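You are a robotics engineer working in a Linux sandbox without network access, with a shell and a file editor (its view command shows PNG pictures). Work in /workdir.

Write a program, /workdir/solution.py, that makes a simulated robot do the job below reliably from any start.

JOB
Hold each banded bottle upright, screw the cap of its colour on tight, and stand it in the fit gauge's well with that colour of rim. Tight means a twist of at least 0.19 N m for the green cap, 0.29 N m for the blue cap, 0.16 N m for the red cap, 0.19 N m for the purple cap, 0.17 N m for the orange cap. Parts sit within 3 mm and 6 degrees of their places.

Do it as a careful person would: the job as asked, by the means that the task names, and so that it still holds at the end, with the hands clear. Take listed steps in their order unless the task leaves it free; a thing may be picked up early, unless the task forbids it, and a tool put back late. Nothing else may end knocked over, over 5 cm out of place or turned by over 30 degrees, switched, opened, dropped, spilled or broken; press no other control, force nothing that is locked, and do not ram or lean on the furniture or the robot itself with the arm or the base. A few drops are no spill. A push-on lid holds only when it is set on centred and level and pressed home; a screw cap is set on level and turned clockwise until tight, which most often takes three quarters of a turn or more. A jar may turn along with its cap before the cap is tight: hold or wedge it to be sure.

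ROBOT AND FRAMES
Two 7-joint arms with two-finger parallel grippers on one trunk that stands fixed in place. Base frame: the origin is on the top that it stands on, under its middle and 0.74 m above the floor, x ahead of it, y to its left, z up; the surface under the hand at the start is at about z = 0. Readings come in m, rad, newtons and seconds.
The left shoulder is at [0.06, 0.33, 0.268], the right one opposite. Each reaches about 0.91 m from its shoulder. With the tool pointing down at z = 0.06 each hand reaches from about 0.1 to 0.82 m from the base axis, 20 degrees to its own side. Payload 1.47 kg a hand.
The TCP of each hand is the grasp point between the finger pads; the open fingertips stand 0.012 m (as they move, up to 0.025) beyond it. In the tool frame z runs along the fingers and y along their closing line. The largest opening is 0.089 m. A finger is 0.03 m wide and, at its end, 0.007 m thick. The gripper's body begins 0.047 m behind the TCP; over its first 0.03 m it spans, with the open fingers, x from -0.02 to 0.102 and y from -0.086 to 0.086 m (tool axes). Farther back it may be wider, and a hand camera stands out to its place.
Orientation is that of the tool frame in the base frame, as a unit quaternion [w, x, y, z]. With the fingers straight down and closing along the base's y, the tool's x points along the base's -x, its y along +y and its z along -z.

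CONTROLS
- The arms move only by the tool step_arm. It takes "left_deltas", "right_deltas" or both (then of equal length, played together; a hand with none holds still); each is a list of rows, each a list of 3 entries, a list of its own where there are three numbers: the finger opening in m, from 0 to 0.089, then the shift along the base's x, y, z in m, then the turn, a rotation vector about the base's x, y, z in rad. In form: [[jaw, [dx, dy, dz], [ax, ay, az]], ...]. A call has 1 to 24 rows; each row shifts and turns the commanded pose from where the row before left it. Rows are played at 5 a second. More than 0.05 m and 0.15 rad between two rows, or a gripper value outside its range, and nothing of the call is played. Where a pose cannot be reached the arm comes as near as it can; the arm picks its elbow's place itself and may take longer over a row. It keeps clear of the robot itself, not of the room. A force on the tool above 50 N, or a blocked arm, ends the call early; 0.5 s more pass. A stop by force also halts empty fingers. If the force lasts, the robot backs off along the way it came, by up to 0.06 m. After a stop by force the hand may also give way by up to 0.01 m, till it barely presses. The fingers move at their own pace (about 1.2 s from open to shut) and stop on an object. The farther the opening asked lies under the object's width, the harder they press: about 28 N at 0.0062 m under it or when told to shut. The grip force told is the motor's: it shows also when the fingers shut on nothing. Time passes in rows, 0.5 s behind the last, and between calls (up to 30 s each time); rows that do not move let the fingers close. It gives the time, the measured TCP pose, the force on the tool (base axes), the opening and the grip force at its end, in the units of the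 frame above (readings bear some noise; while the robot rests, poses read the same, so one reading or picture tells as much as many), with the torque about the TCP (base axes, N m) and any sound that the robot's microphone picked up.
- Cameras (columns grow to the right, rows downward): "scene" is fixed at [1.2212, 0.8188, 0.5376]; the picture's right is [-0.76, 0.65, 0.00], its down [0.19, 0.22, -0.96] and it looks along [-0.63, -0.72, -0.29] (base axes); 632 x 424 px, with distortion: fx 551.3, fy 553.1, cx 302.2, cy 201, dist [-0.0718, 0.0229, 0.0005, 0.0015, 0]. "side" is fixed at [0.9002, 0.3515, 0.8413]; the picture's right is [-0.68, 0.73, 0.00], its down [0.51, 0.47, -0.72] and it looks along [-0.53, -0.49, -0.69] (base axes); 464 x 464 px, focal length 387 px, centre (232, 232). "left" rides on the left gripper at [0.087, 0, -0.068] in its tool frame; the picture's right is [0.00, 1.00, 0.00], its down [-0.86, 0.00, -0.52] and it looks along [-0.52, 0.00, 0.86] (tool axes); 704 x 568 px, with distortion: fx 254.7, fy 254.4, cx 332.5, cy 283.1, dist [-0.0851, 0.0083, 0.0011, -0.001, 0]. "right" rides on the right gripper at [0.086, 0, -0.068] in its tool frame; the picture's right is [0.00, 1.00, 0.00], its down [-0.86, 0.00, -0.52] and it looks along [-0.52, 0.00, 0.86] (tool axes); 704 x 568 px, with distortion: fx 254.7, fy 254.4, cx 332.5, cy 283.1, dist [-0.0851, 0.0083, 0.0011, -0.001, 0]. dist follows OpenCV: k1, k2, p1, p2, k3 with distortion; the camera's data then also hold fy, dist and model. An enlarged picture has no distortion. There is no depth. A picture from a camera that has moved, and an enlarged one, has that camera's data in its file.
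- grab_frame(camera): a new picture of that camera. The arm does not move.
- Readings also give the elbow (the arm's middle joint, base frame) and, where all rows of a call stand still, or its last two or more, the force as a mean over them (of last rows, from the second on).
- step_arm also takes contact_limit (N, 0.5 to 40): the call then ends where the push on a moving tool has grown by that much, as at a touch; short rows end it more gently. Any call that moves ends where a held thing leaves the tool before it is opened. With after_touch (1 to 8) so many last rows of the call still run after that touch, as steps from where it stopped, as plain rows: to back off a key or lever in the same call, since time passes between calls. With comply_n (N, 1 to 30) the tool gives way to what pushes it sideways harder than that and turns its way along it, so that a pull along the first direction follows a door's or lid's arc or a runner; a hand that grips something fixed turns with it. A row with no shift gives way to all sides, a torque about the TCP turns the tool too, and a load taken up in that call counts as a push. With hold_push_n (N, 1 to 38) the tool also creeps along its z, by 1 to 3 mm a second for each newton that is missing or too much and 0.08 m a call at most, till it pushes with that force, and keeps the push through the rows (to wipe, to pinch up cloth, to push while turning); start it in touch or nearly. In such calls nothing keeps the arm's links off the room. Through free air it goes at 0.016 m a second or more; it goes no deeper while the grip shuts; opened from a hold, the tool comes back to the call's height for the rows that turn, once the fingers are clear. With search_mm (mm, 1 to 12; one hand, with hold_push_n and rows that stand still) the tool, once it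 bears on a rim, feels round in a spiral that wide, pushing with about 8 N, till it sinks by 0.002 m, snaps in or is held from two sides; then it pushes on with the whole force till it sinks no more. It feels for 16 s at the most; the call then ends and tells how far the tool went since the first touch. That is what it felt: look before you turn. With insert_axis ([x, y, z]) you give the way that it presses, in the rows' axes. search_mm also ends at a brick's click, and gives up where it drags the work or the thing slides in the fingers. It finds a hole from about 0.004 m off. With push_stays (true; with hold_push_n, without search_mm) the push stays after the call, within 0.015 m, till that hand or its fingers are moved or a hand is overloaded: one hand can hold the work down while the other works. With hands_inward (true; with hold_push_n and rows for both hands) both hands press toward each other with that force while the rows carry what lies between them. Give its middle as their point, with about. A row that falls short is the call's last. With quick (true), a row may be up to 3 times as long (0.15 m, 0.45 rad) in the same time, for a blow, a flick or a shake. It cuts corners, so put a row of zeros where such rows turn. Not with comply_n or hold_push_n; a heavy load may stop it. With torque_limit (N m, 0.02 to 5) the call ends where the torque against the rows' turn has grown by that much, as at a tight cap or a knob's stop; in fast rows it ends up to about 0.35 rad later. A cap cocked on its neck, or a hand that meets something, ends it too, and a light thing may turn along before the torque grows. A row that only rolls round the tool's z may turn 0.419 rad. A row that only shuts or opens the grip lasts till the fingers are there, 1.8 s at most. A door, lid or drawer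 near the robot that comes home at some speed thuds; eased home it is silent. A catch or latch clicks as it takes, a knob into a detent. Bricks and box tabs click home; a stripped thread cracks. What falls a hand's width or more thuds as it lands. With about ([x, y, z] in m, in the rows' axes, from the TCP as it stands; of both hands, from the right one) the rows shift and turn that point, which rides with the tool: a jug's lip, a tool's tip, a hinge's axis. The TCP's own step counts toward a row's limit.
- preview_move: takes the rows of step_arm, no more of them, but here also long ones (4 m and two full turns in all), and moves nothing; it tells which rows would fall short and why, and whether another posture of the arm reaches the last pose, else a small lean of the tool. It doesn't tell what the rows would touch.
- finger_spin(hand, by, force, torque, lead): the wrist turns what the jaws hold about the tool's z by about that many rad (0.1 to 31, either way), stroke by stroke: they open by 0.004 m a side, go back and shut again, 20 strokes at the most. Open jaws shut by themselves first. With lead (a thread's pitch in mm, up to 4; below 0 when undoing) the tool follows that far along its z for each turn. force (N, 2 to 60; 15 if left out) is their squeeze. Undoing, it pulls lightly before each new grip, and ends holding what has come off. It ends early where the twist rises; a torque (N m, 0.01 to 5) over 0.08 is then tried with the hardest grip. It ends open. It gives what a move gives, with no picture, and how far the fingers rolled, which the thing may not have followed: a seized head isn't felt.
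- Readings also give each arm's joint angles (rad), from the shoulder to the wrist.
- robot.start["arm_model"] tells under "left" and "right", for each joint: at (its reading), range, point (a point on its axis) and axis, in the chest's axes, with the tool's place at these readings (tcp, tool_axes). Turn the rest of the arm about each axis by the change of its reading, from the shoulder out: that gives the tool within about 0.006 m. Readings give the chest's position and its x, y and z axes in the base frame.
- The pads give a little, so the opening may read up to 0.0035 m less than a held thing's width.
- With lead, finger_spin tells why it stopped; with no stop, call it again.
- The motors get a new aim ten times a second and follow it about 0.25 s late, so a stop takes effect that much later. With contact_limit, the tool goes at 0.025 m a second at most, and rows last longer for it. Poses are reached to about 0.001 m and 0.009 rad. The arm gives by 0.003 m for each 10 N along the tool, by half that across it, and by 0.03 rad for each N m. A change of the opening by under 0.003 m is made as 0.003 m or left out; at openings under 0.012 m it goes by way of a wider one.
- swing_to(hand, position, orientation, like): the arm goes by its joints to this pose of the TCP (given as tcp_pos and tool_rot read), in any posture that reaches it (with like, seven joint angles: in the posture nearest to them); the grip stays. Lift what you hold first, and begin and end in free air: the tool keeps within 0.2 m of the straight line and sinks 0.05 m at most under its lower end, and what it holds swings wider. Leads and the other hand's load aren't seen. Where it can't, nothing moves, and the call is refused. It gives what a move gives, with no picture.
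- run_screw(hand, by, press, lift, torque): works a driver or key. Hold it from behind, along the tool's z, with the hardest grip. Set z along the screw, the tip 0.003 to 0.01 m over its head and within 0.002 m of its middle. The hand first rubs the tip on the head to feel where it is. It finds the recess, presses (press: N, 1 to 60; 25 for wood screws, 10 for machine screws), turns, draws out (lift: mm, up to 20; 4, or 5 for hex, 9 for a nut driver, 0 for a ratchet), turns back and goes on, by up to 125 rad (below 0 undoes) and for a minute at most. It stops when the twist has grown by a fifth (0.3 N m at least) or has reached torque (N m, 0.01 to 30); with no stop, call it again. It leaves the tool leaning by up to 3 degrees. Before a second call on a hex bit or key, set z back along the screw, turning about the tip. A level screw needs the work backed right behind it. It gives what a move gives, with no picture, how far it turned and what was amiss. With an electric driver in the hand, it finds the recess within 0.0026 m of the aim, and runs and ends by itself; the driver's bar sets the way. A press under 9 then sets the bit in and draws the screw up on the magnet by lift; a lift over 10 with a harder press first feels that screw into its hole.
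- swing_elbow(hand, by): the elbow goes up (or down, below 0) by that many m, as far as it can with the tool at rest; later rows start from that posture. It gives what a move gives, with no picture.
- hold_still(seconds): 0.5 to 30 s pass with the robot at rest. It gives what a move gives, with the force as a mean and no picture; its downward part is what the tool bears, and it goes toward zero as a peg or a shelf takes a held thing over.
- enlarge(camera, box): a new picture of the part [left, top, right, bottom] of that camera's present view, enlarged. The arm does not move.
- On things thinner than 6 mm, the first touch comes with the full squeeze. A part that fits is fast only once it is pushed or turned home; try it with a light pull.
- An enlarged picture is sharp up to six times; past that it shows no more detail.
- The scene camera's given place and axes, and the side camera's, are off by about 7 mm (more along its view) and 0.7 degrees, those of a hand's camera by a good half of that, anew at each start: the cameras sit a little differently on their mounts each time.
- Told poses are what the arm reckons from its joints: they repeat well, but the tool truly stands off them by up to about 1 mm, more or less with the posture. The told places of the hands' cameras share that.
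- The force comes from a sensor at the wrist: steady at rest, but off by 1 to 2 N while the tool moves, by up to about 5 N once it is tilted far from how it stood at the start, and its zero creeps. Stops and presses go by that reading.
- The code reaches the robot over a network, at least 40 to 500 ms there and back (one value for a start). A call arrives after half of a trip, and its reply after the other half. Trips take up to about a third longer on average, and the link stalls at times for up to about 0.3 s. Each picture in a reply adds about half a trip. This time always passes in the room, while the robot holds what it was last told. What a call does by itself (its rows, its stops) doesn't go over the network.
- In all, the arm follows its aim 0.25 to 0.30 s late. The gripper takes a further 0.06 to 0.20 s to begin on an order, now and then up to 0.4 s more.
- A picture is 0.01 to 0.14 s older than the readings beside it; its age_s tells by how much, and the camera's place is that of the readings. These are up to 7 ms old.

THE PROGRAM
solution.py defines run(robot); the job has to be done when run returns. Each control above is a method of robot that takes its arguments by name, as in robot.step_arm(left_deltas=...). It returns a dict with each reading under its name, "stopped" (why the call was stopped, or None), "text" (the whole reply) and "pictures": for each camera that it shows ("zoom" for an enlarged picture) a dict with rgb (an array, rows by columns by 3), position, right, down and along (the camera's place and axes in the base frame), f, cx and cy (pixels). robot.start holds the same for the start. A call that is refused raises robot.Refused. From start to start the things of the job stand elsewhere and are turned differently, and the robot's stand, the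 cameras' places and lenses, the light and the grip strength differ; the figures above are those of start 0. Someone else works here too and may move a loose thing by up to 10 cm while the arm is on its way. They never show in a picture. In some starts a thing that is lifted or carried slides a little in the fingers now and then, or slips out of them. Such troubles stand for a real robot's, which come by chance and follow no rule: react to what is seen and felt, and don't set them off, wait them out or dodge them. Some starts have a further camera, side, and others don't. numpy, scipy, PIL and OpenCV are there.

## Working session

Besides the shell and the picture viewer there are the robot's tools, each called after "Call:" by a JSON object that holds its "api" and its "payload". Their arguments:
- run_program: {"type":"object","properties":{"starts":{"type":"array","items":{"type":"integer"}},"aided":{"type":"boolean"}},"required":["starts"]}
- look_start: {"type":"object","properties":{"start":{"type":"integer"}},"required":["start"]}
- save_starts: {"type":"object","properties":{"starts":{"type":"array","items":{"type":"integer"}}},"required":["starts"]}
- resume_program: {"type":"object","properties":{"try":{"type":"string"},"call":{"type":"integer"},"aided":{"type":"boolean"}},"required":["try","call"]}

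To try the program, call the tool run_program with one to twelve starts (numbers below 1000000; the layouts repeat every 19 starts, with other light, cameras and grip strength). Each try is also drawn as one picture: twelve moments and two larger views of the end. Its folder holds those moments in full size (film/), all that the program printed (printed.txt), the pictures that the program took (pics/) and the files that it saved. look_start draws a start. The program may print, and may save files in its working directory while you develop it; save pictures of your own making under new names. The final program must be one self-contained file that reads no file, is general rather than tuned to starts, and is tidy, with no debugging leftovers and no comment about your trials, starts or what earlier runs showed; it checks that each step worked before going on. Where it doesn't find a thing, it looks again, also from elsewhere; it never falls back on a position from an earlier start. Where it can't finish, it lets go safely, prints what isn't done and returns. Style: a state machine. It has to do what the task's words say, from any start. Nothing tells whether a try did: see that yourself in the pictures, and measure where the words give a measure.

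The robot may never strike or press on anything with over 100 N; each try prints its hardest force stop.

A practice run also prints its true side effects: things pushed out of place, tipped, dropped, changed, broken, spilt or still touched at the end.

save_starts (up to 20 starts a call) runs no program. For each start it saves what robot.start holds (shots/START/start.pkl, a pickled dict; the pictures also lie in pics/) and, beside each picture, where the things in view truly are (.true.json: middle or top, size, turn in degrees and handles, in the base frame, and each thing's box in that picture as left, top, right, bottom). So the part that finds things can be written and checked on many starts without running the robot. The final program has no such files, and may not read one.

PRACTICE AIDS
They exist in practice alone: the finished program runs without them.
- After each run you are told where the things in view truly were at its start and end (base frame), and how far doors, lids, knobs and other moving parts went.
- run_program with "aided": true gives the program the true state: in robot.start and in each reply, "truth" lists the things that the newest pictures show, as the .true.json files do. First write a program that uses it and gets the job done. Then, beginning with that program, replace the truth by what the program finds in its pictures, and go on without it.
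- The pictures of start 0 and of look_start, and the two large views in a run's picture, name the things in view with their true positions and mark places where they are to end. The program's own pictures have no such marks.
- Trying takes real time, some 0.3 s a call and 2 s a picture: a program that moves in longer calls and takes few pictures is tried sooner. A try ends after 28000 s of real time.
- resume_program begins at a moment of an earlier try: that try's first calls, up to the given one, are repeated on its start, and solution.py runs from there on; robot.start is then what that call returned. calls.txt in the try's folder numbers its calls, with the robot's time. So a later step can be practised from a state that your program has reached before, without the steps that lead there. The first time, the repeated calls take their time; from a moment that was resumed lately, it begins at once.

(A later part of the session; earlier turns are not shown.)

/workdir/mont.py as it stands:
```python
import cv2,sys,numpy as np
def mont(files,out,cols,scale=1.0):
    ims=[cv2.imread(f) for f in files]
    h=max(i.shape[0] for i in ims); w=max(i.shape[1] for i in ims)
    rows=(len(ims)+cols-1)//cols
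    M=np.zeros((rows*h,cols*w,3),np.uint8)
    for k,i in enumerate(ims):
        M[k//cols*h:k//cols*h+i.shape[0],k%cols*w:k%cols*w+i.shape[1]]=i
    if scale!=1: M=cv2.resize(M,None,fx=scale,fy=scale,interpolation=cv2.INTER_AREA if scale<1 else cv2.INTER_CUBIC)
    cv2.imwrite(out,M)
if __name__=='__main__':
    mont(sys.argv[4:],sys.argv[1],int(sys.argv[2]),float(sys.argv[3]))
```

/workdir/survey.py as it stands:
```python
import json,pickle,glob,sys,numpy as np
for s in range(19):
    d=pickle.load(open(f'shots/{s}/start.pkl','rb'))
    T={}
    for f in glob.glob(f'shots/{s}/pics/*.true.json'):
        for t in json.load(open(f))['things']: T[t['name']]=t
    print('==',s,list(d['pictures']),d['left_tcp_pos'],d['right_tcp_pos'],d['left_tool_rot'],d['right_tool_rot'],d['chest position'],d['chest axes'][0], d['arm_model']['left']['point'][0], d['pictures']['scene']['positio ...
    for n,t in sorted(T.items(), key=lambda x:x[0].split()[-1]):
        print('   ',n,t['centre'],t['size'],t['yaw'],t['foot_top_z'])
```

View /workdir/v/scenes.png

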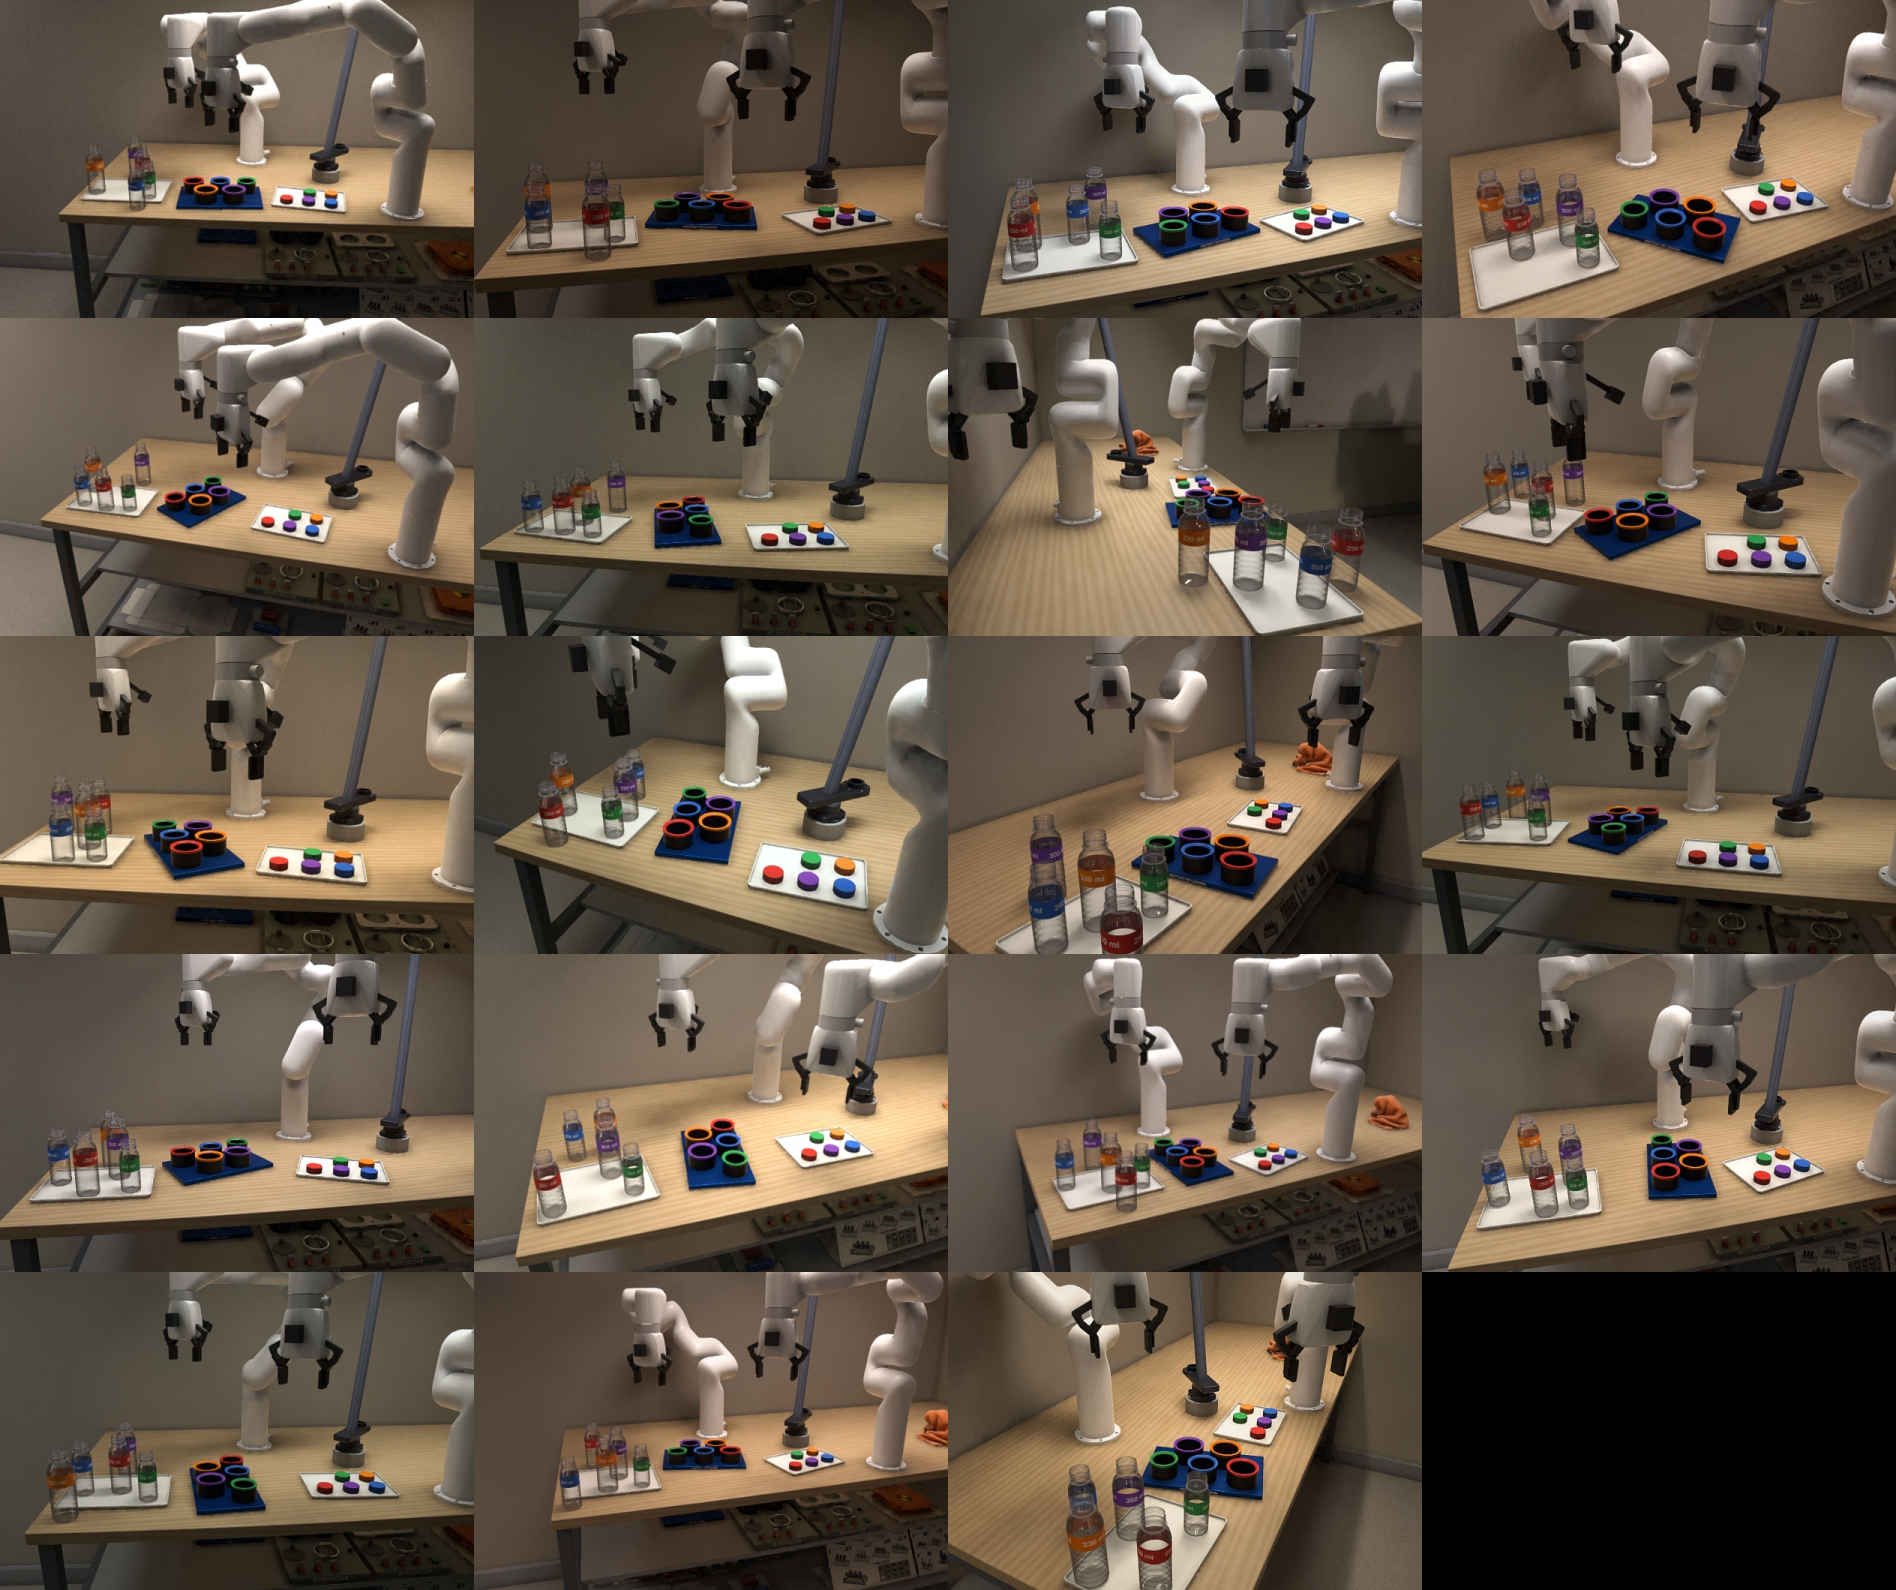

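```bash
cd /workdir; python3 survey.py | sed -n '150,400p' | grep -v ' cap \[' | cut -c1-200; cat > topmap.py <<'E'
import json,pickle,glob,sys,numpy as np,cv2
COL=dict(green=(0,170,0),blue=(255,80,0),red=(0,0,230),purple=(200,0,160),orange=(0,150,255))
def load(s):
    T={}
    for f in glob.glob(f'shots/{s}/pics/*.true.json'):
        for t in json.load(open(f))['things']: T[t['name']]=t
    return T
def draw(T,s):
    S=400
    im=np.full((480,470,3),255,np.uint8)
    P=lambda p:(int((0.42-p[1])*S),int((1.02-p[0])*S))
    for y in(-.33,.33): cv2.circle(im,P((0.06,y)),int(.06*S),(150,150,150),-1)
    for r in (0.6,0.7,0.8): cv2.circle(im,P((0.06,-.33)),int(r*S),(220,220,220),1)
    for r in (0.6,0.7,0.8): cv2.circle(im,P((0.06,.33)),int(r*S),(250,220,220),1)
    cv2.circle(im,P((0,0)),3,(0,0,0),-1)
    for n,t in T.items():
        c=np.array(t['centre'][:2])
        if n.split()[0] in COL: cv2.circle(im,P(c),int(t['size'][0]/2*S),COL[n.split()[0]],-1)
        else:
            a=np.radians(t['yaw']);u=np.array([np.cos(a),np.sin(a)])*t['size'][0]/2;v=np.array([-np.sin(a),np.cos(a)])*t['size'][1]/2
            cv2.polylines(im,[np.array([P(c+u+v),P(c+u-v),P(c-u-v),P(c-u+v)])],True,(0,0,0),1)
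    cv2.putText(im,str(s),(5,20),0,.7,(0,0,0),2)
    cv2.rectangle(im,(0,0),(469,479),(0,0,0))
    return im
if __name__=='__main__':
    ims=[draw(load(s),s) for s in range(19)]+[np.zeros((480,470,3),np.uint8)]
    cv2.imwrite('v/top.png',np.vstack([np.hstack(ims[i*5:i*5+5]) for i in range(4)]))
E
python3 topmap.py
```

```text
== 11 ['scene', 'right', 'left', 'side'] [0.4587, -0.0629, 0.2272] [0.4342, -0.4711, 0.2675] [0.0, 0.0, 1.0, 0.0] [0.0, 0.0, 1.0, 0.0] [0.0, -0.0002, 0.2679] [1.0, -0.0002, 0.0] [0.06, 0.33, 0.0] [0.8
    green banded bottle [0.631, -0.358, 0.065] [0.047, 0.047, 0.122] 142.0 [0.004, 0.126]
    blue banded bottle [0.722, -0.537, 0.073] [0.05, 0.05, 0.138] 50.0 [0.004, 0.142]
    red banded bottle [0.783, -0.463, 0.079] [0.053, 0.053, 0.15] -151.0 [0.004, 0.154]
    purple banded bottle [0.588, -0.465, 0.083] [0.056, 0.056, 0.158] -96.0 [0.004, 0.162]
    orange banded bottle [0.636, -0.577, 0.081] [0.058, 0.058, 0.162] -118.0 [0.0, 0.162]
    fit gauge [0.415, -0.276, 0.027] [0.27, 0.164, 0.054] -154.0 [0.0, 0.054]
    cap tray [0.285, 0.017, 0.006] [0.23, 0.16, 0.011] 134.0 [0.0, 0.011]
    bottle tray [0.67, -0.448, 0.006] [0.27, 0.19, 0.011] 142.0 [0.0, 0.011]
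== 12 ['scene', 'right', 'left', 'side'] [0.4626, -0.0044, 0.3553] [0.3787, -0.5169, 0.3488] [0.0, 0.001, 1.0, 0.0] [0.0, 0.0, 1.0, 0.0] [-0.0, -0.0, 0.268] [1.0, -0.0002, 0.0] [0.06, 0.33, 0.0] [1.21
    green banded bottle [0.726, -0.419, 0.065] [0.047, 0.047, 0.122] 135.0 [0.004, 0.126]
    blue banded bottle [0.81, -0.593, 0.073] [0.05, 0.05, 0.138] -133.0 [0.004, 0.142]
    red banded bottle [0.803, -0.48, 0.079] [0.053, 0.053, 0.15] -58.0 [0.004, 0.154]
    purple banded bottle [0.691, -0.511, 0.083] [0.056, 0.056, 0.158] 135.0 [0.004, 0.162]
    orange banded bottle [0.65, -0.599, 0.081] [0.058, 0.058, 0.162] -76.0 [0.0, 0.162]
    fit gauge [0.475, -0.357, 0.027] [0.27, 0.164, 0.054] -23.0 [0.0, 0.054]
    cap tray [0.296, -0.067, 0.006] [0.23, 0.16, 0.011] 111.0 [0.0, 0.011]
== 13 ['scene', 'right', 'left', 'side'] [0.4596, -0.0555, 0.2274] [0.4289, -0.4753, 0.2751] [0.0, 0.0, 1.0, 0.0] [-0.001, 0.0, 1.0, 0.0] [0.0001, 0.0001, 0.2679] [1.0, -0.0002, 0.0] [0.06, 0.33, 0.0]
    green banded bottle [0.729, -0.415, 0.065] [0.047, 0.047, 0.122] 140.0 [0.004, 0.126]
    blue banded bottle [0.687, -0.645, 0.069] [0.05, 0.05, 0.138] 124.0 [0.0, 0.138]
    red banded bottle [0.874, -0.526, 0.079] [0.053, 0.053, 0.15] 22.0 [0.004, 0.154]
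    purple banded bottle [0.702, -0.508, 0.083] [0.056, 0.056, 0.158] 140.0 [0.004, 0.162]
    orange banded bottle [0.626, -0.585, 0.081] [0.058, 0.058, 0.162] 40.0 [0.0, 0.162]
    fit gauge [0.507, -0.315, 0.027] [0.27, 0.164, 0.054] -145.0 [0.0, 0.054]
    cap tray [0.316, -0.062, 0.006] [0.23, 0.16, 0.011] 135.0 [0.0, 0.011]
    bottle tray [0.764, -0.505, 0.006] [0.27, 0.19, 0.011] 140.0 [0.0, 0.011]
== 14 ['scene', 'right', 'left', 'side'] [0.3886, 0.0518, 0.3288] [0.3603, -0.2901, 0.3325] [0.0, 0.0, 1.0, 0.0] [0.0, 0.0, 1.0, 0.0] [-0.0002, 0.0002, 0.2681] [1.0, -0.0002, 0.0] [0.06, 0.33, 0.0] [1
    green banded bottle [0.485, -0.196, 0.065] [0.047, 0.047, 0.122] 137.0 [0.004, 0.126]
    blue banded bottle [0.57, -0.387, 0.073] [0.05, 0.05, 0.138] 58.0 [0.004, 0.142]
    red banded bottle [0.605, -0.187, 0.075] [0.053, 0.053, 0.15] -32.0 [0.0, 0.15]
    purple banded bottle [0.431, -0.379, 0.079] [0.056, 0.056, 0.158] -21.0 [0.0, 0.158]
    orange banded bottle [0.534, -0.264, 0.085] [0.058, 0.058, 0.162] 43.0 [0.004, 0.166]
    fit gauge [0.295, -0.122, 0.027] [0.27, 0.164, 0.054] 49.0 [0.0, 0.054]
    bottle tray [0.516, -0.288, 0.006] [0.27, 0.19, 0.011] 137.0 [0.0, 0.011]
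    cap tray [0.166, 0.119, 0.006] [0.23, 0.16, 0.011] 149.0 [0.0, 0.011]
== 15 ['scene', 'right', 'left', 'side'] [0.4618, -0.0187, 0.2671] [0.232, -0.6915, 0.2914] [-0.001, 0.001, 1.0, 0.0] [0.0, 0.0, 1.0, 0.0] [-0.0001, 0.0, 0.268] [1.0, -0.0002, 0.0] [0.06, 0.33, 0.0] [
    green banded bottle [0.585, -0.278, 0.065] [0.047, 0.047, 0.122] 135.0 [0.004, 0.126]
    blue banded bottle [0.684, -0.446, 0.073] [0.05, 0.05, 0.138] -67.0 [0.004, 0.142]
    red banded bottle [0.645, -0.321, 0.079] [0.053, 0.053, 0.15] -74.0 [0.004, 0.154]
    purple banded bottle [0.524, -0.356, 0.083] [0.056, 0.056, 0.158] -61.0 [0.004, 0.162]
    orange banded bottle [0.536, -0.503, 0.081] [0.058, 0.058, 0.162] 67.0 [0.0, 0.162]
    fit gauge [0.325, -0.158, 0.027] [0.27, 0.164, 0.054] 34.0 [0.0, 0.054]
    cap tray [0.187, 0.067, 0.006] [0.23, 0.16, 0.011] 146.0 [0.0, 0.011]
== 16 ['scene', 'right', 'left', 'side'] [0.3906, 0.0289, 0.309] [0.3662, -0.3621, 0.3401] [0.0, 0.0, 1.0, 0.0] [0.0, -0.001, 1.0, -0.001] [0.0001, 0.0002, 0.2681] [1.0, -0.0002, 0.0] [0.06, 0.33, 0.0
    green banded bottle [0.585, -0.278, 0.065] [0.047, 0.047, 0.122] 135.0 [0.004, 0.126]
    blue banded bottle [0.674, -0.431, 0.073] [0.05, 0.05, 0.138] -127.0 [0.004, 0.142]
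    red banded bottle [0.601, -0.369, 0.079] [0.053, 0.053, 0.15] -128.0 [0.004, 0.154]
    purple banded bottle [0.519, -0.455, 0.079] [0.056, 0.056, 0.158] -38.0 [0.0, 0.158]
    orange banded bottle [0.767, -0.352, 0.081] [0.058, 0.058, 0.162] -104.0 [0.0, 0.162]
    fit gauge [0.414, -0.177, 0.027] [0.27, 0.164, 0.054] -131.0 [0.0, 0.054]
    cap tray [0.183, 0.071, 0.006] [0.23, 0.16, 0.011] 131.0 [0.0, 0.011]
    bottle tray [0.612, -0.371, 0.006] [0.27, 0.19, 0.011] 135.0 [0.0, 0.011]
== 17 ['scene', 'right', 'left', 'side'] [0.3892, 0.0479, 0.329] [0.4163, -0.3625, 0.2796] [0.0, 0.001, 1.0, 0.0] [0.001, -0.001, 1.0, -0.001] [0.0, -0.0001, 0.2679] [1.0, -0.0002, 0.0] [0.06, 0.33, 0
    green banded bottle [0.585, -0.278, 0.065] [0.047, 0.047, 0.122] 135.0 [0.004, 0.126]
    blue banded bottle [0.781, -0.362, 0.069] [0.05, 0.05, 0.138] -121.0 [0.0, 0.138]
    red banded bottle [0.549, -0.502, 0.075] [0.053, 0.053, 0.15] -40.0 [0.0, 0.15]
    purple banded bottle [0.573, -0.378, 0.083] [0.056, 0.056, 0.158] -65.0 [0.004, 0.162]
    orange banded bottle [0.658, -0.345, 0.085] [0.058, 0.058, 0.162] 133.0 [0.004, 0.166]
    fit gauge [0.321, -0.22, 0.027] [0.27, 0.164, 0.054] 122.0 [0.0, 0.054]
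    bottle tray [0.612, -0.371, 0.006] [0.27, 0.19, 0.011] 135.0 [0.0, 0.011]
    cap tray [0.166, 0.083, 0.006] [0.23, 0.16, 0.011] 148.0 [0.0, 0.011]
== 18 ['scene', 'right', 'left', 'side'] [0.5172, 0.0052, 0.3022] [0.3537, -0.2982, 0.3242] [0.0, 0.001, 1.0, 0.0] [0.0, 0.0, 1.0, 0.0] [0.0001, 0.0, 0.268] [1.0, -0.0002, 0.0] [0.06, 0.33, 0.0] [ 1.0
    green banded bottle [0.514, -0.207, 0.065] [0.047, 0.047, 0.122] 135.0 [0.004, 0.126]
    blue banded bottle [0.447, -0.407, 0.069] [0.05, 0.05, 0.138] -34.0 [0.0, 0.138]
    red banded bottle [0.625, -0.317, 0.079] [0.053, 0.053, 0.15] -87.0 [0.004, 0.154]
    purple banded bottle [0.484, -0.327, 0.083] [0.056, 0.056, 0.158] 111.0 [0.004, 0.162]
    orange banded bottle [0.573, -0.414, 0.085] [0.058, 0.058, 0.162] -125.0 [0.004, 0.166]
    fit gauge [0.333, -0.12, 0.027] [0.27, 0.164, 0.054] 61.0 [0.0, 0.054]
    bottle tray [0.541, -0.301, 0.006] [0.27, 0.19, 0.011] 135.0 [0.0, 0.011]
```

View /workdir/v/top.png

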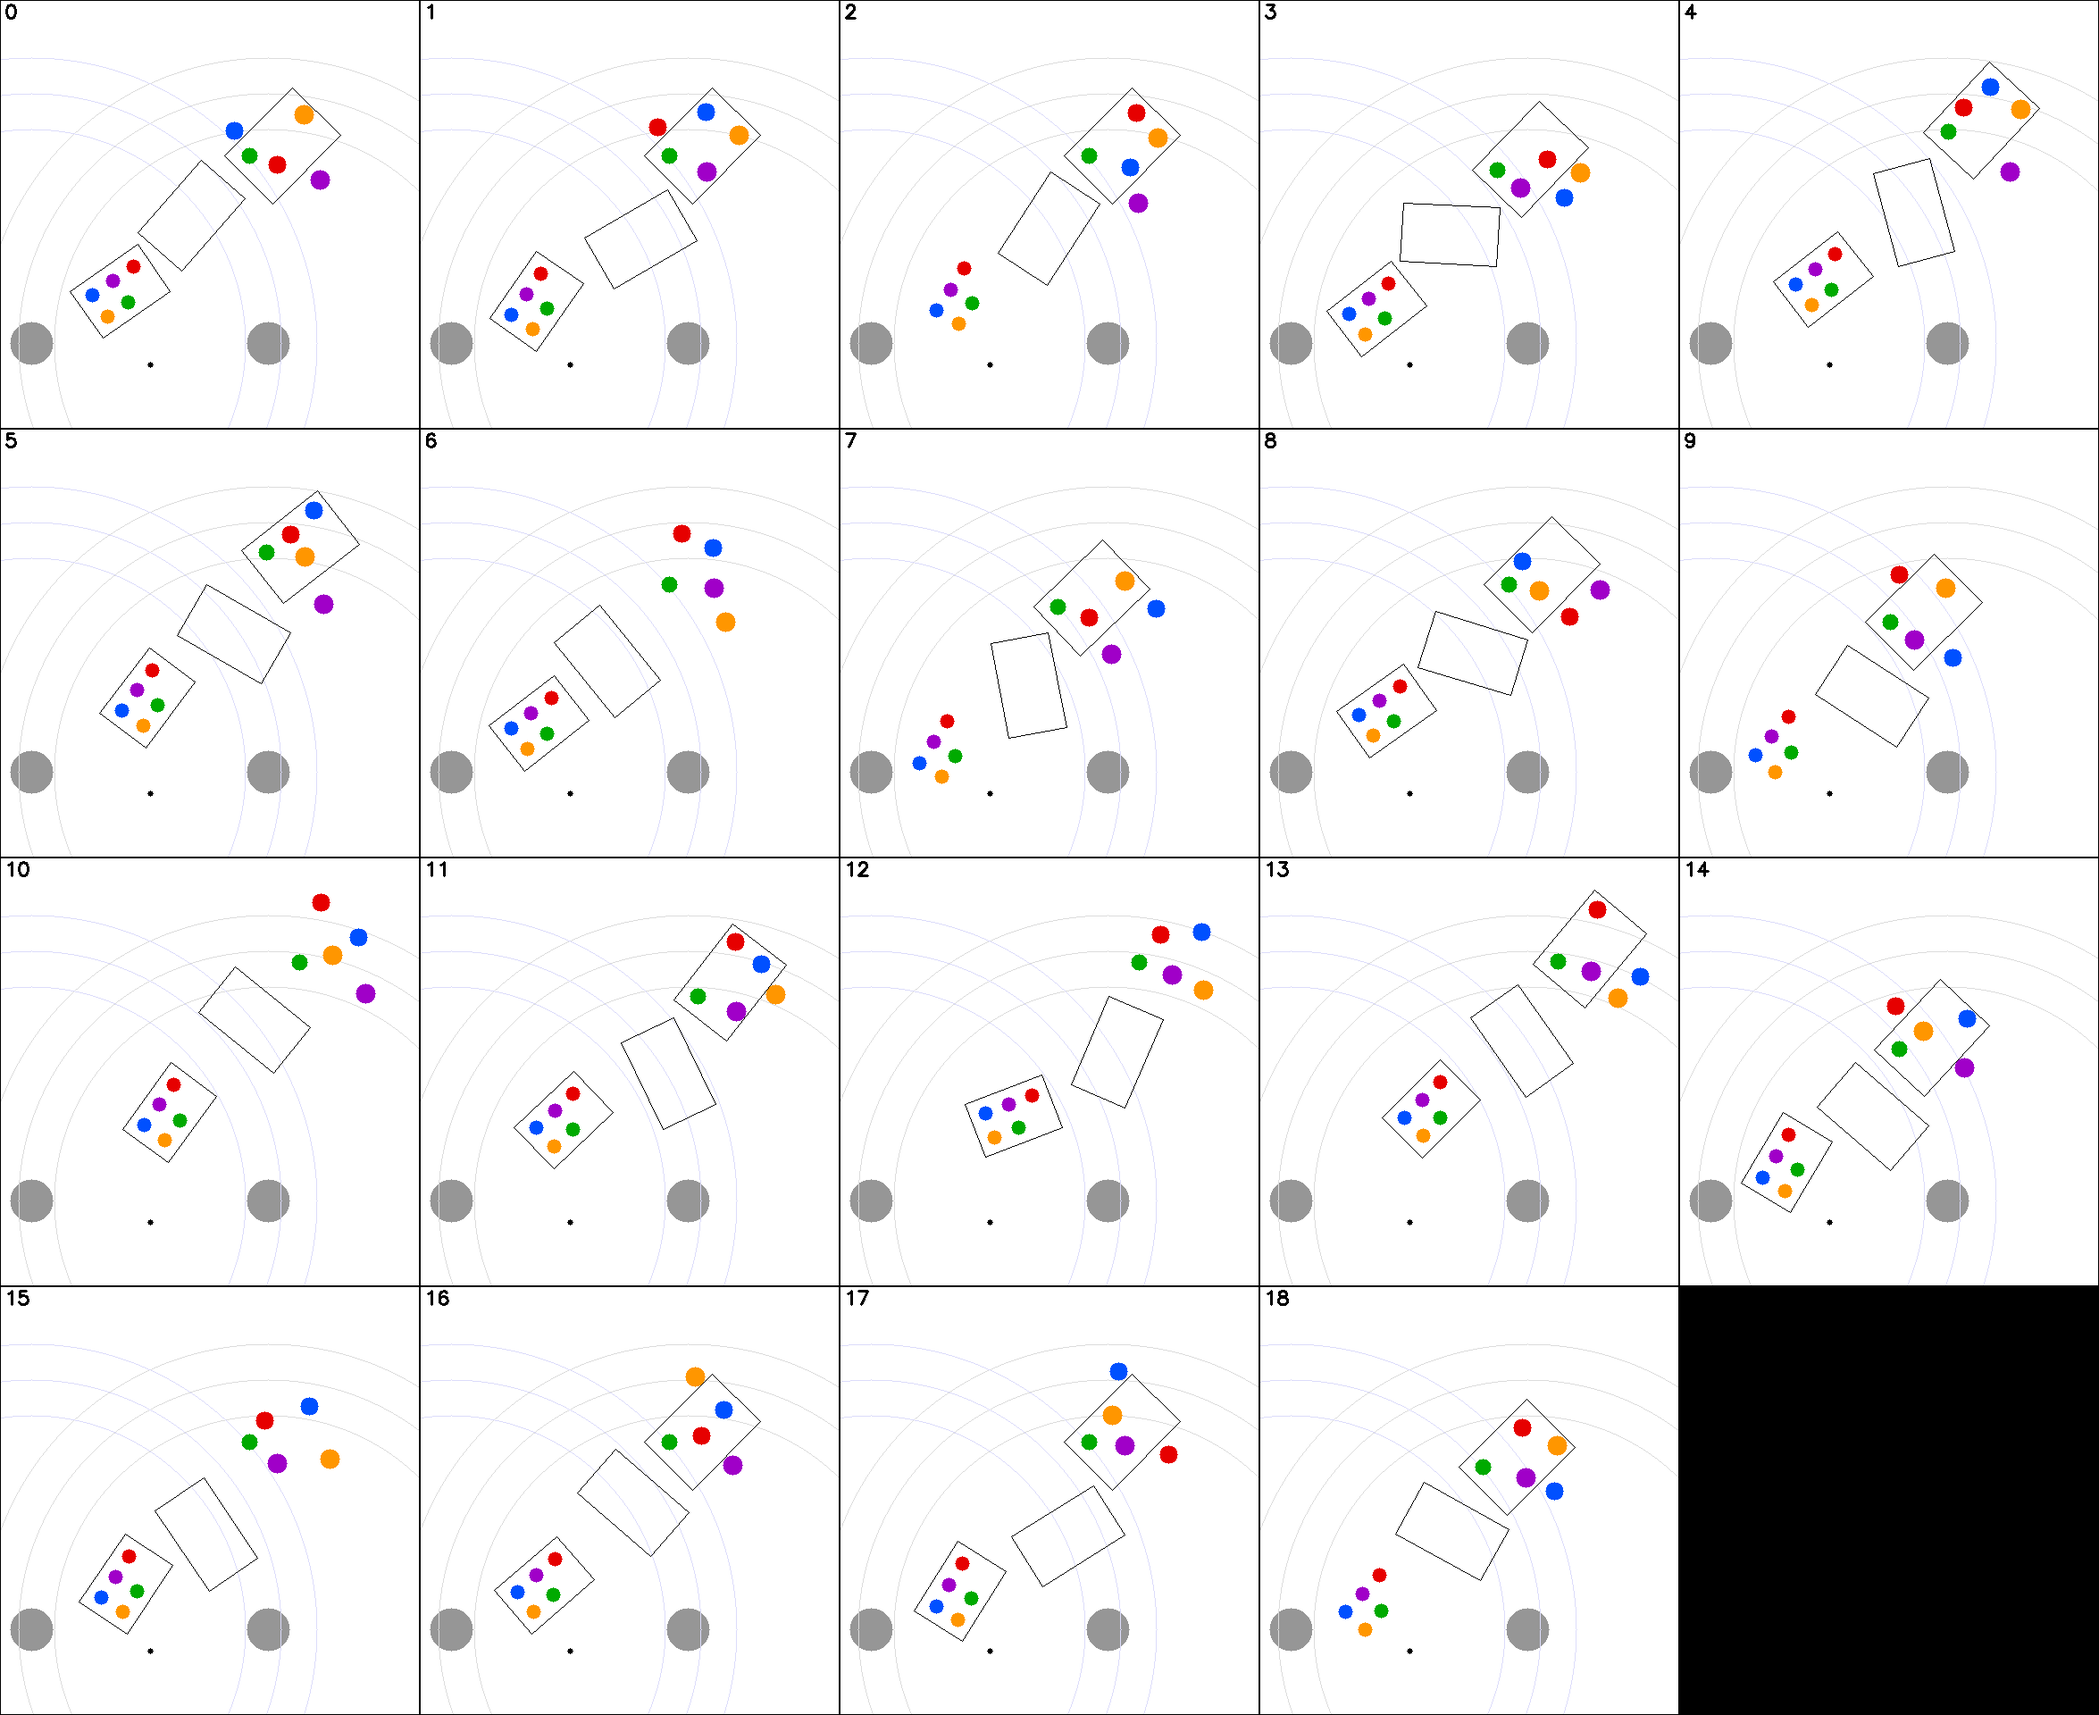

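```bash
cd /workdir; cat > solution.py <<'E'
import numpy as np, pickle, time
from scipy.spatial.transform import Rotation as Rot
def q2R(q): return Rot.from_quat([q[1],q[2],q[3],q[0]])
def run(robot):
    st=robot.start
    print([k for k in st], [m for m in dir(robot) if not m.startswith('_')])
    print(st.get('truth'))
    r=robot.step_arm(right_deltas=[[0.089,[0,0,0.01],[0,0,0]]])
    print(r['text']); print(list(r), list(r['pictures']))
    r=robot.preview_move(right_deltas=[[0.089,[0.5,0,-0.1],[0,0,0]]])
    print(r['text']); print(list(r))
    r=robot.grab_frame(camera='right'); print(r['text']); print(list(r))
    r=robot.enlarge(camera='scene',box=[100,170,240,290]); print(r['text']); print({k:(v.shape if k=='rgb' else v) for k,v in r['pictures']['zoom'].items()})
    r=robot.enlarge(camera='scene',box=[225,215,365,300])
    r=robot.enlarge(camera='scene',box=[200,0,380,180])
    r=robot.enlarge(camera='right',box=[150,220,400,440])
    r=robot.enlarge(camera='right',box=[350,60,600,300])
    r=robot.enlarge(camera='scene',box=[350,150,480,300])
    r=robot.hold_still(seconds=1); print(r['text'])
E
```

```text
(no output)
```

Call:
{"api": "run_program", "payload": {"starts": [0], "aided": true}}

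```text
start 0: the program ran to its end; ended at 5 s after 10 calls; force stops 0; side effects: none; picture: runs/002_start0/film.png
truly, at the start (base frame, m): fit gauge middle [0.416, -0.116, 0.027], turned -41.0 degrees; green banded bottle middle [0.585, -0.278, 0.065], turned 135.0 degrees; blue banded bottle middle [0.654, -0.235, 0.069], turned -125.0 degrees; red banded bottle middle [0.559, -0.357, 0.079], turned -41.0 degrees; purple banded bottle middle [0.517, -0.477, 0.079], turned 174.0 degrees; orange banded bottle middle [0.698, -0.432, 0.085], turned -32.0 degrees; green cap middle [0.174, 0.062, 0.013], turned 35.0 degrees; blue cap middle [0.193, 0.161, 0.013], turned 35.0 degrees; red cap middle [0.273, 0.046, 0.013], turned 35.0 degrees; purple cap middle [0.233, 0.103, 0.013], turned 35.0 degrees; orange cap middle [0.134, 0.119, 0.013], turned 35.0 degrees; bottle tray middle [0.612, -0.371, 0.006], turned 135.0 degrees; cap tray middle [0.204, 0.083, 0.006], turned 125.0 degrees
truly, at the end (base frame, m): fit gauge middle [0.416, -0.116, 0.027], turned -41.0 degrees; green banded bottle middle [0.585, -0.278, 0.065], turned 135.0 degrees; blue banded bottle middle [0.654, -0.235, 0.069], turned -125.0 degrees; red banded bottle middle [0.559, -0.357, 0.079], turned -41.0 degrees; purple banded bottle middle [0.517, -0.477, 0.079], turned 174.0 degrees; orange banded bottle middle [0.698, -0.432, 0.085], turned -32.0 degrees; green cap middle [0.174, 0.062, 0.013], turned 35.0 degrees; blue cap middle [0.193, 0.161, 0.013], turned 35.0 degrees; red cap middle [0.273, 0.046, 0.013], turned 35.0 degrees; purple cap middle [0.233, 0.103, 0.013], turned 35.0 degrees; orange cap middle [0.134, 0.119, 0.013], turned 35.0 degrees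; bottle tray middle [0.612, -0.371, 0.006], turned 135.0 degrees; cap tray middle [0.204, 0.083, 0.006], turned 125.0 degrees
t_torque: [0.0, 0.0, -0.01]
left_finger_gap: 0.0888
left_grip_force: 0.1
left_joint angles: [0.162, 0.325, 0.51, 1.477, -0.159, 1.382, -2.461]
left_elbow: [0.191, 0.283, 0.5309]
right_tcp_pos: [0.4315, -0.3009, 0.3084]
right_tool_rot: [0.0, 0.001, 1.0, 0.0]
right_wrist_force: [-0.5, -0.1, -0.3]
right_wrist_torque: [0.01, -0.07, 0.0]
right_finger_gap: 0.0888
right_grip_force: 0.1
right_joint angles: [1.412, -0.794, -0.939, 2.124, -0.613, 1.56, -2.485]
right_elbow: [0.072, -0.5212, 0.4962]
right joints allow a turn about the tool's z of: [6.109, -1.222]
chest position: [-0.0002, -0.0001, 0.2682]
chest axes: [[1.0, 0.0, 0.0], [0.0, 1.0, 0.0], [0.0, 0.0, 1.0]]
['stopped', 'text', 'time', 'left_tcp_pos', 'left_tool_rot', 'left_wrist_force', 'left_wrist_torque', 'left_finger_gap', 'left_grip_force', 'left_joint angles', 'left_elbow', 'right_tcp_pos', 'right_tool_rot', 'right_wrist_force', 'right_wrist_torque', 'right_finger_gap', 'right_grip_force', 'right_joint angles', 'right_elbow', "right joints allow a turn about the tool's z of", 'chest position', 'chest axes', 'truth', 'pictures'] []
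right hand would fall short: row 1 (row 1: joint 1 at its end (1 is at the shoulder); short by 0.192 m and 0.0 rad; no clear posture reaches the last pose from here)
['stopped', 'text', 'right hand would fall short', 'truth', 'pictures']
taken
['stopped', 'text', 'taken', 'truth', 'pictures']
3.48 times; it has an f, cx and cy of its own
{'position': array([1.2212, 0.8188, 0.5376]), 'right': array([-0.7566,  0.6538,  0.    ]), 'down': array([ 0.1885,  0.2181, -0.9575]), 'along': array([-0.6261, -0.7245, -0.2883]), 'f': 1918.7, 'cx': 780.7, 'cy': 108.8, 'age_s': 0.075, 'rgb': (421, 632, 3)}
time: 5.2
left_tcp_pos: [0.5308, 0.024, 0.2951]
left_tool_rot: [0.0, -0.001, 1.0, 0.0]
left_wrist_force: [0.0, 0.0, 0.0]
left_mean force: [0.04, -0.03, 0.02]
left_wrist_torque: [0.0, 0.0, 0.0]
left_finger_gap: 0.0888
left_grip_force: 0.1
left_joint angles: [0.162, 0.325, 0.51, 1.477, -0.159, 1.382, -2.461]
left_elbow: [0.191, 0.283, 0.5309]
right_tcp_pos: [0.4317, -0.301, 0.3084]
right_tool_rot: [0.0, 0.001, 1.0, 0.0]
right_wrist_force: [-0.3, 0.0, -0.2]
right_mean force: [-0.42, -0.1, -0.14]
right_wrist_torque: [0.0, -0.05, 0.0]
right_finger_gap: 0.0888
right_grip_force: 0.1
right_joint angles: [1.412, -0.792, -0.939, 2.124, -0.613, 1.56, -2.485]
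right_elbow: [0.072, -0.5212, 0.4962]
chest position: [-0.0002, -0.0001, 0.2682]
chest axes: [[1.0, 0.0, 0.0], [0.0, 1.0, 0.0], [0.0, 0.0, 1.0]]
```

```bash
cd /workdir; ls -R runs/002_start0; cat runs/002_start0/calls.txt; head -c 1500 runs/002_start0/printed.txt; python3 mont.py v/a.png 3 1 runs/002_start0/pics/*zoom.png
```

```text
runs/002_start0:
calls.txt
film
film.png
pics
printed.txt
solution.py

runs/002_start0/film:
00_0s.png
01_0s.png
02_0s.png
03_5s.png
04_5s.png
05_5s.png
06_5s.png
07_5s.png
08_5s.png
09_5s.png
10_5s.png
11_5s.png

runs/002_start0/pics:
000_left.json
000_left.png
000_right.json
000_right.png
000_scene.json
000_scene.png
000_side.json
000_side.png
003_right.json
003_right.png
004_zoom.json
004_zoom.png
005_zoom.json
005_zoom.png
006_zoom.json
006_zoom.png
007_zoom.json
007_zoom.png
008_zoom.json
008_zoom.png
009_zoom.json
009_zoom.png
1 0.9 s step_arm
2 1.1 s preview_move
3 1.4 s grab_frame
4 1.7 s enlarge
5 2.0 s enlarge
6 2.4 s enlarge
7 2.7 s enlarge
8 3.0 s enlarge
9 3.4 s enlarge
10 5.2 s hold_still
['stopped', 'text', 'time', 'left_tcp_pos', 'left_tool_rot', 'left_wrist_force', 'left_wrist_torque', 'left_finger_gap', 'left_grip_force', 'left_joint angles', 'left_elbow', 'right_tcp_pos', 'right_tool_rot', 'right_wrist_force', 'right_wrist_torque', 'right_finger_gap', 'right_grip_force', 'right_joint angles', 'right_elbow', 'chest position', 'chest axes', 'truth', 'pictures', 'arm_model'] ['Refused', 'start']
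[{'name': 'fit gauge', 'centre': [0.416, -0.116, 0.027], 'size': [0.27, 0.164, 0.054], 'yaw': -41.0, 'tilt': 0, 'foot_top_z': [0.0, 0.054]}, {'name': 'green banded bottle', 'centre': [0.585, -0.278, 0.065], 'size': [0.047, 0.047, 0.122], 'yaw': 135.0, 'tilt': 0, 'foot_top_z': [0.004, 0.126]}, {'name': 'blue banded bottle', 'centre': [0.654, -0.235, 0.069], 'size': [0.05, 0.05, 0.138], 'yaw': -125.0, 'tilt': 0, 'foot_top_z': [0.0, 0.138]}, {'name': 'red banded bottle', 'centre': [0.559, -0.357, 0.079], 'size': [0.053, 0.053, 0.15], 'yaw': -41.0, 'tilt': 0, 'foot_top_z': [0.004, 0.154]}, {'name': 'purple banded bottle', 'centre': [0.517, -0.477, 0.079], 'size': [0.056, 0.056, 0.158], 'yaw': 174.0, 'tilt': 0, 'foot_top_z': [0.0, 0.158]}, {'name': 'orange banded bottle', 'centre': [0.698, -0.432, 0.085], 'size': [0.058, 0.058, 0.162], 'yaw': -32.0, 'tilt': 0, 'foot_top_z': [0.004, 0.166]}, {'name': 'green cap', 'centre': [0.174, 0.062, 0.013], 'size': [0.042, 0.042, 0.018], 'yaw': 35.0, 'tilt': 0, 'foot_top_z': [0.004, 0.022]}, {'name': 'blue cap', 'centre': [0.193, 0.16
```

View /workdir/v/a.png

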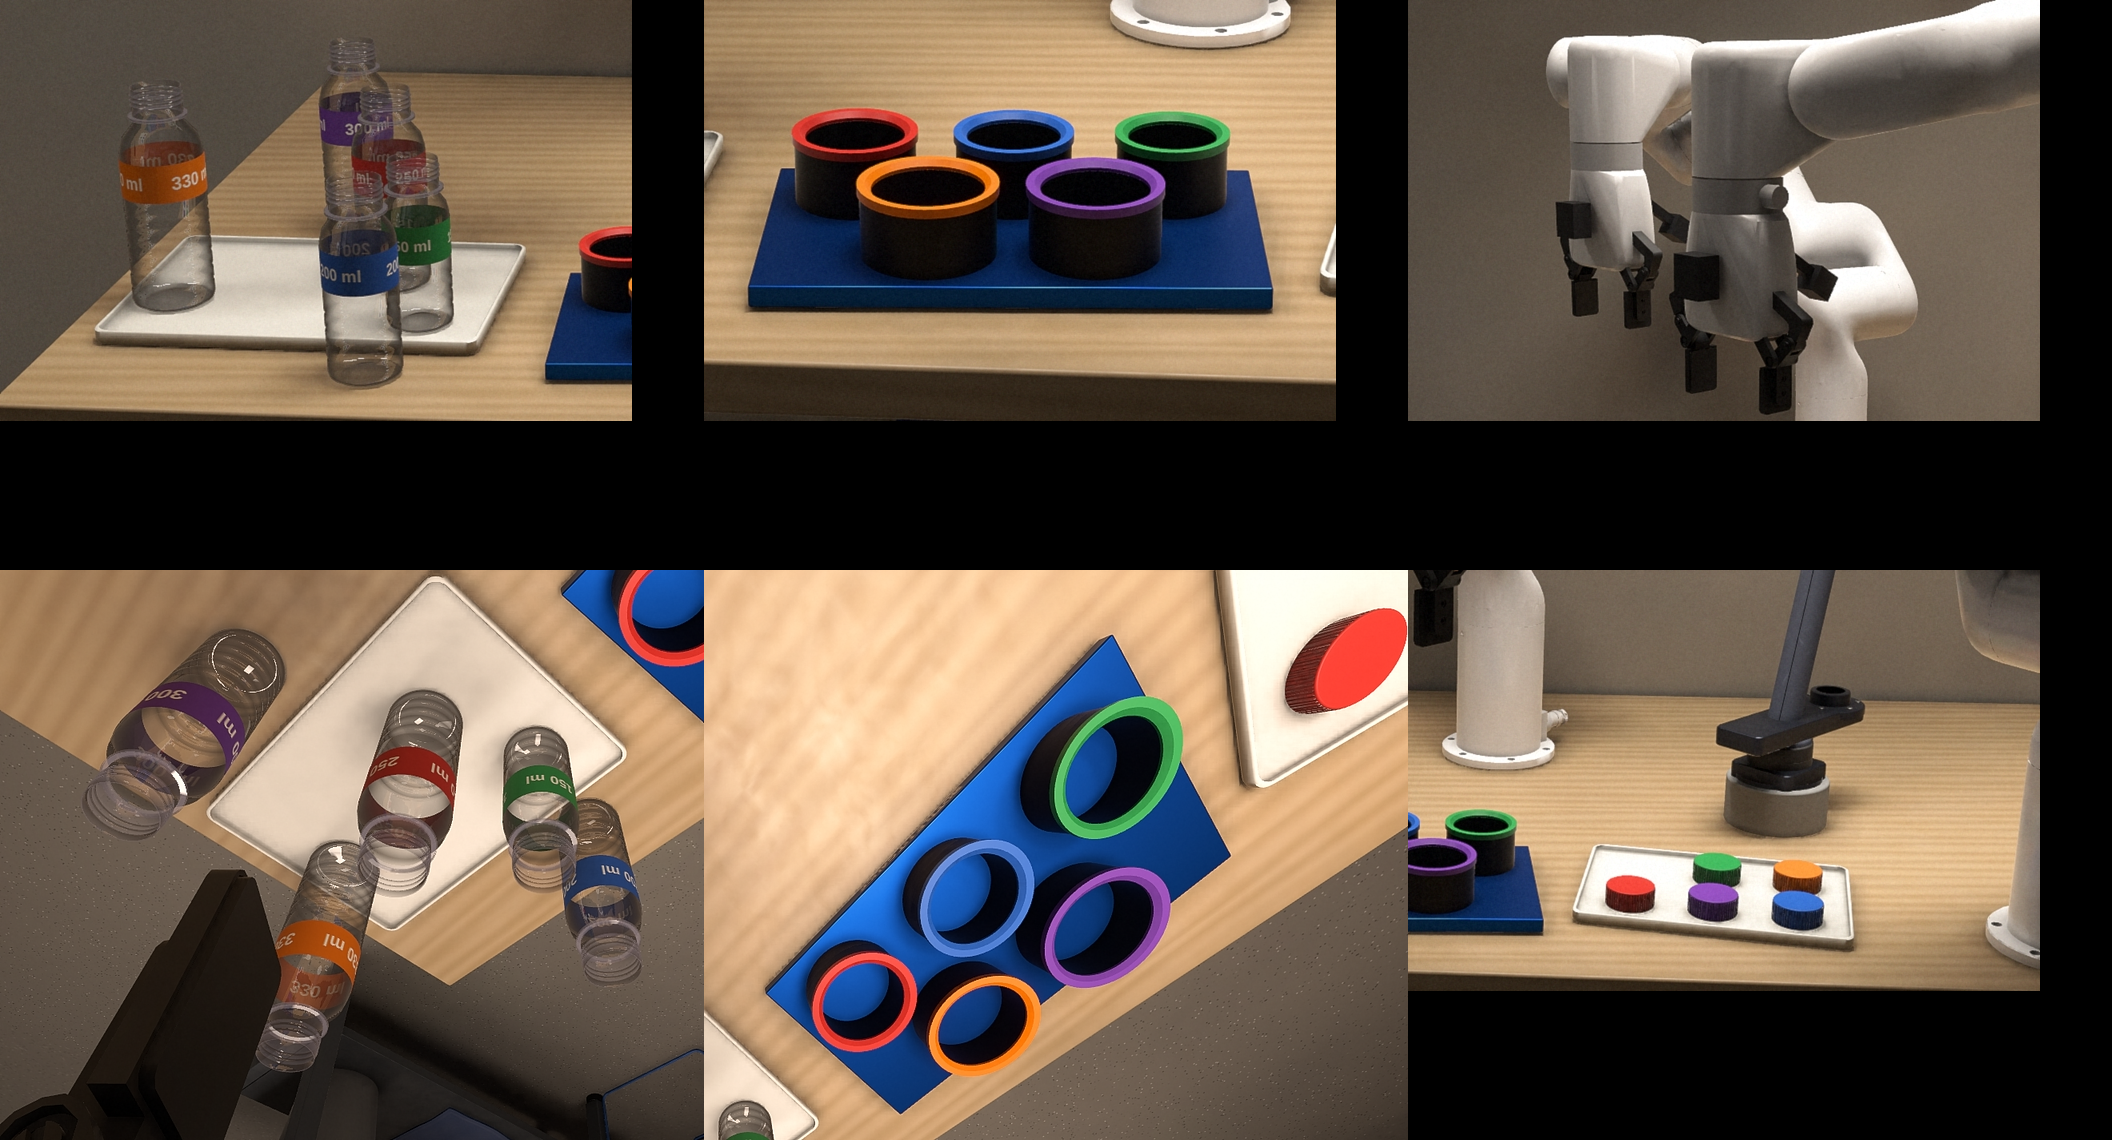

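```bash
cd /workdir; cat > lib.py <<'E'
import json,pickle,glob,numpy as np,cv2
def load_truth(s):
    T={}
    for f in glob.glob(f'shots/{s}/pics/*.true.json'):
        for t in json.load(open(f))['things']: T[t['name']]=t
    return T
def load_start(s): return pickle.load(open(f'shots/{s}/start.pkl','rb'))
def load_pic(path):
    p=json.load(open(path[:-4]+'.json')); p={k:(np.array(v) if isinstance(v,list) else v) for k,v in p.items()}
    p['rgb']=cv2.imread(path)[:,:,::-1].copy(); return p
def project(p,X):
    X=np.asarray(X,float)-p['position']
    z=X@p['along']; x=X@p['right']/z; y=X@p['down']/z
    if p.get('dist') is not None:
        k1,k2,p1,p2,k3=p['dist']; r2=np.minimum(x*x+y*y,5); g=1+k1*r2+k2*r2*r2+k3*r2**3
        x,y=x*g+2*p1*x*y+p2*(r2+2*x*x), y*g+p1*(r2+2*y*y)+2*p2*x*y
    u=p['f']*x+p['cx']; v=p.get('fy',p['f'])*y+p['cy']
    return np.stack([np.where(z>0,u,-1e4),np.where(z>0,v,-1e4)],-1)
def ortho(p,z,x0,x1,y0,y1,res):
    xs=np.arange(x1,x0,-res); ys=np.arange(y1,y0,-res)
    X=np.stack(np.broadcast_arrays(xs[:,None],ys[None,:],z),-1)
    uv=project(p,X).astype(np.float32)
    return cv2.remap(p['rgb'],uv[...,0],uv[...,1],cv2.INTER_LINEAR)
E
cat > t1.py <<'E'
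from lib import *
ims=[]
for s in range(19):
    d=load_start(s)
    o=ortho(d['pictures']['side'],0,-0.2,1.05,-0.85,0.5,0.0035)[:,:,::-1].copy()
    for x in np.arange(-.2,1.05,.1):
        for y in np.arange(-.8,.5,.1):
            cv2.circle(o,(int((0.5-y)/.0035),int((1.05-x)/.0035)),2 if abs(x)<.01 or abs(y)<.01 else 1,(0,255,255),-1)
    cv2.putText(o,str(s),(5,20),0,.7,(255,255,255),2)
    ims.append(o)
ims.append(ims[0]*0)
cv2.imwrite('v/a.png',np.vstack([np.hstack(ims[i*5:i*5+5]) for i in range(4)]))
E
python3 t1.py
```

```text
(no output)
```

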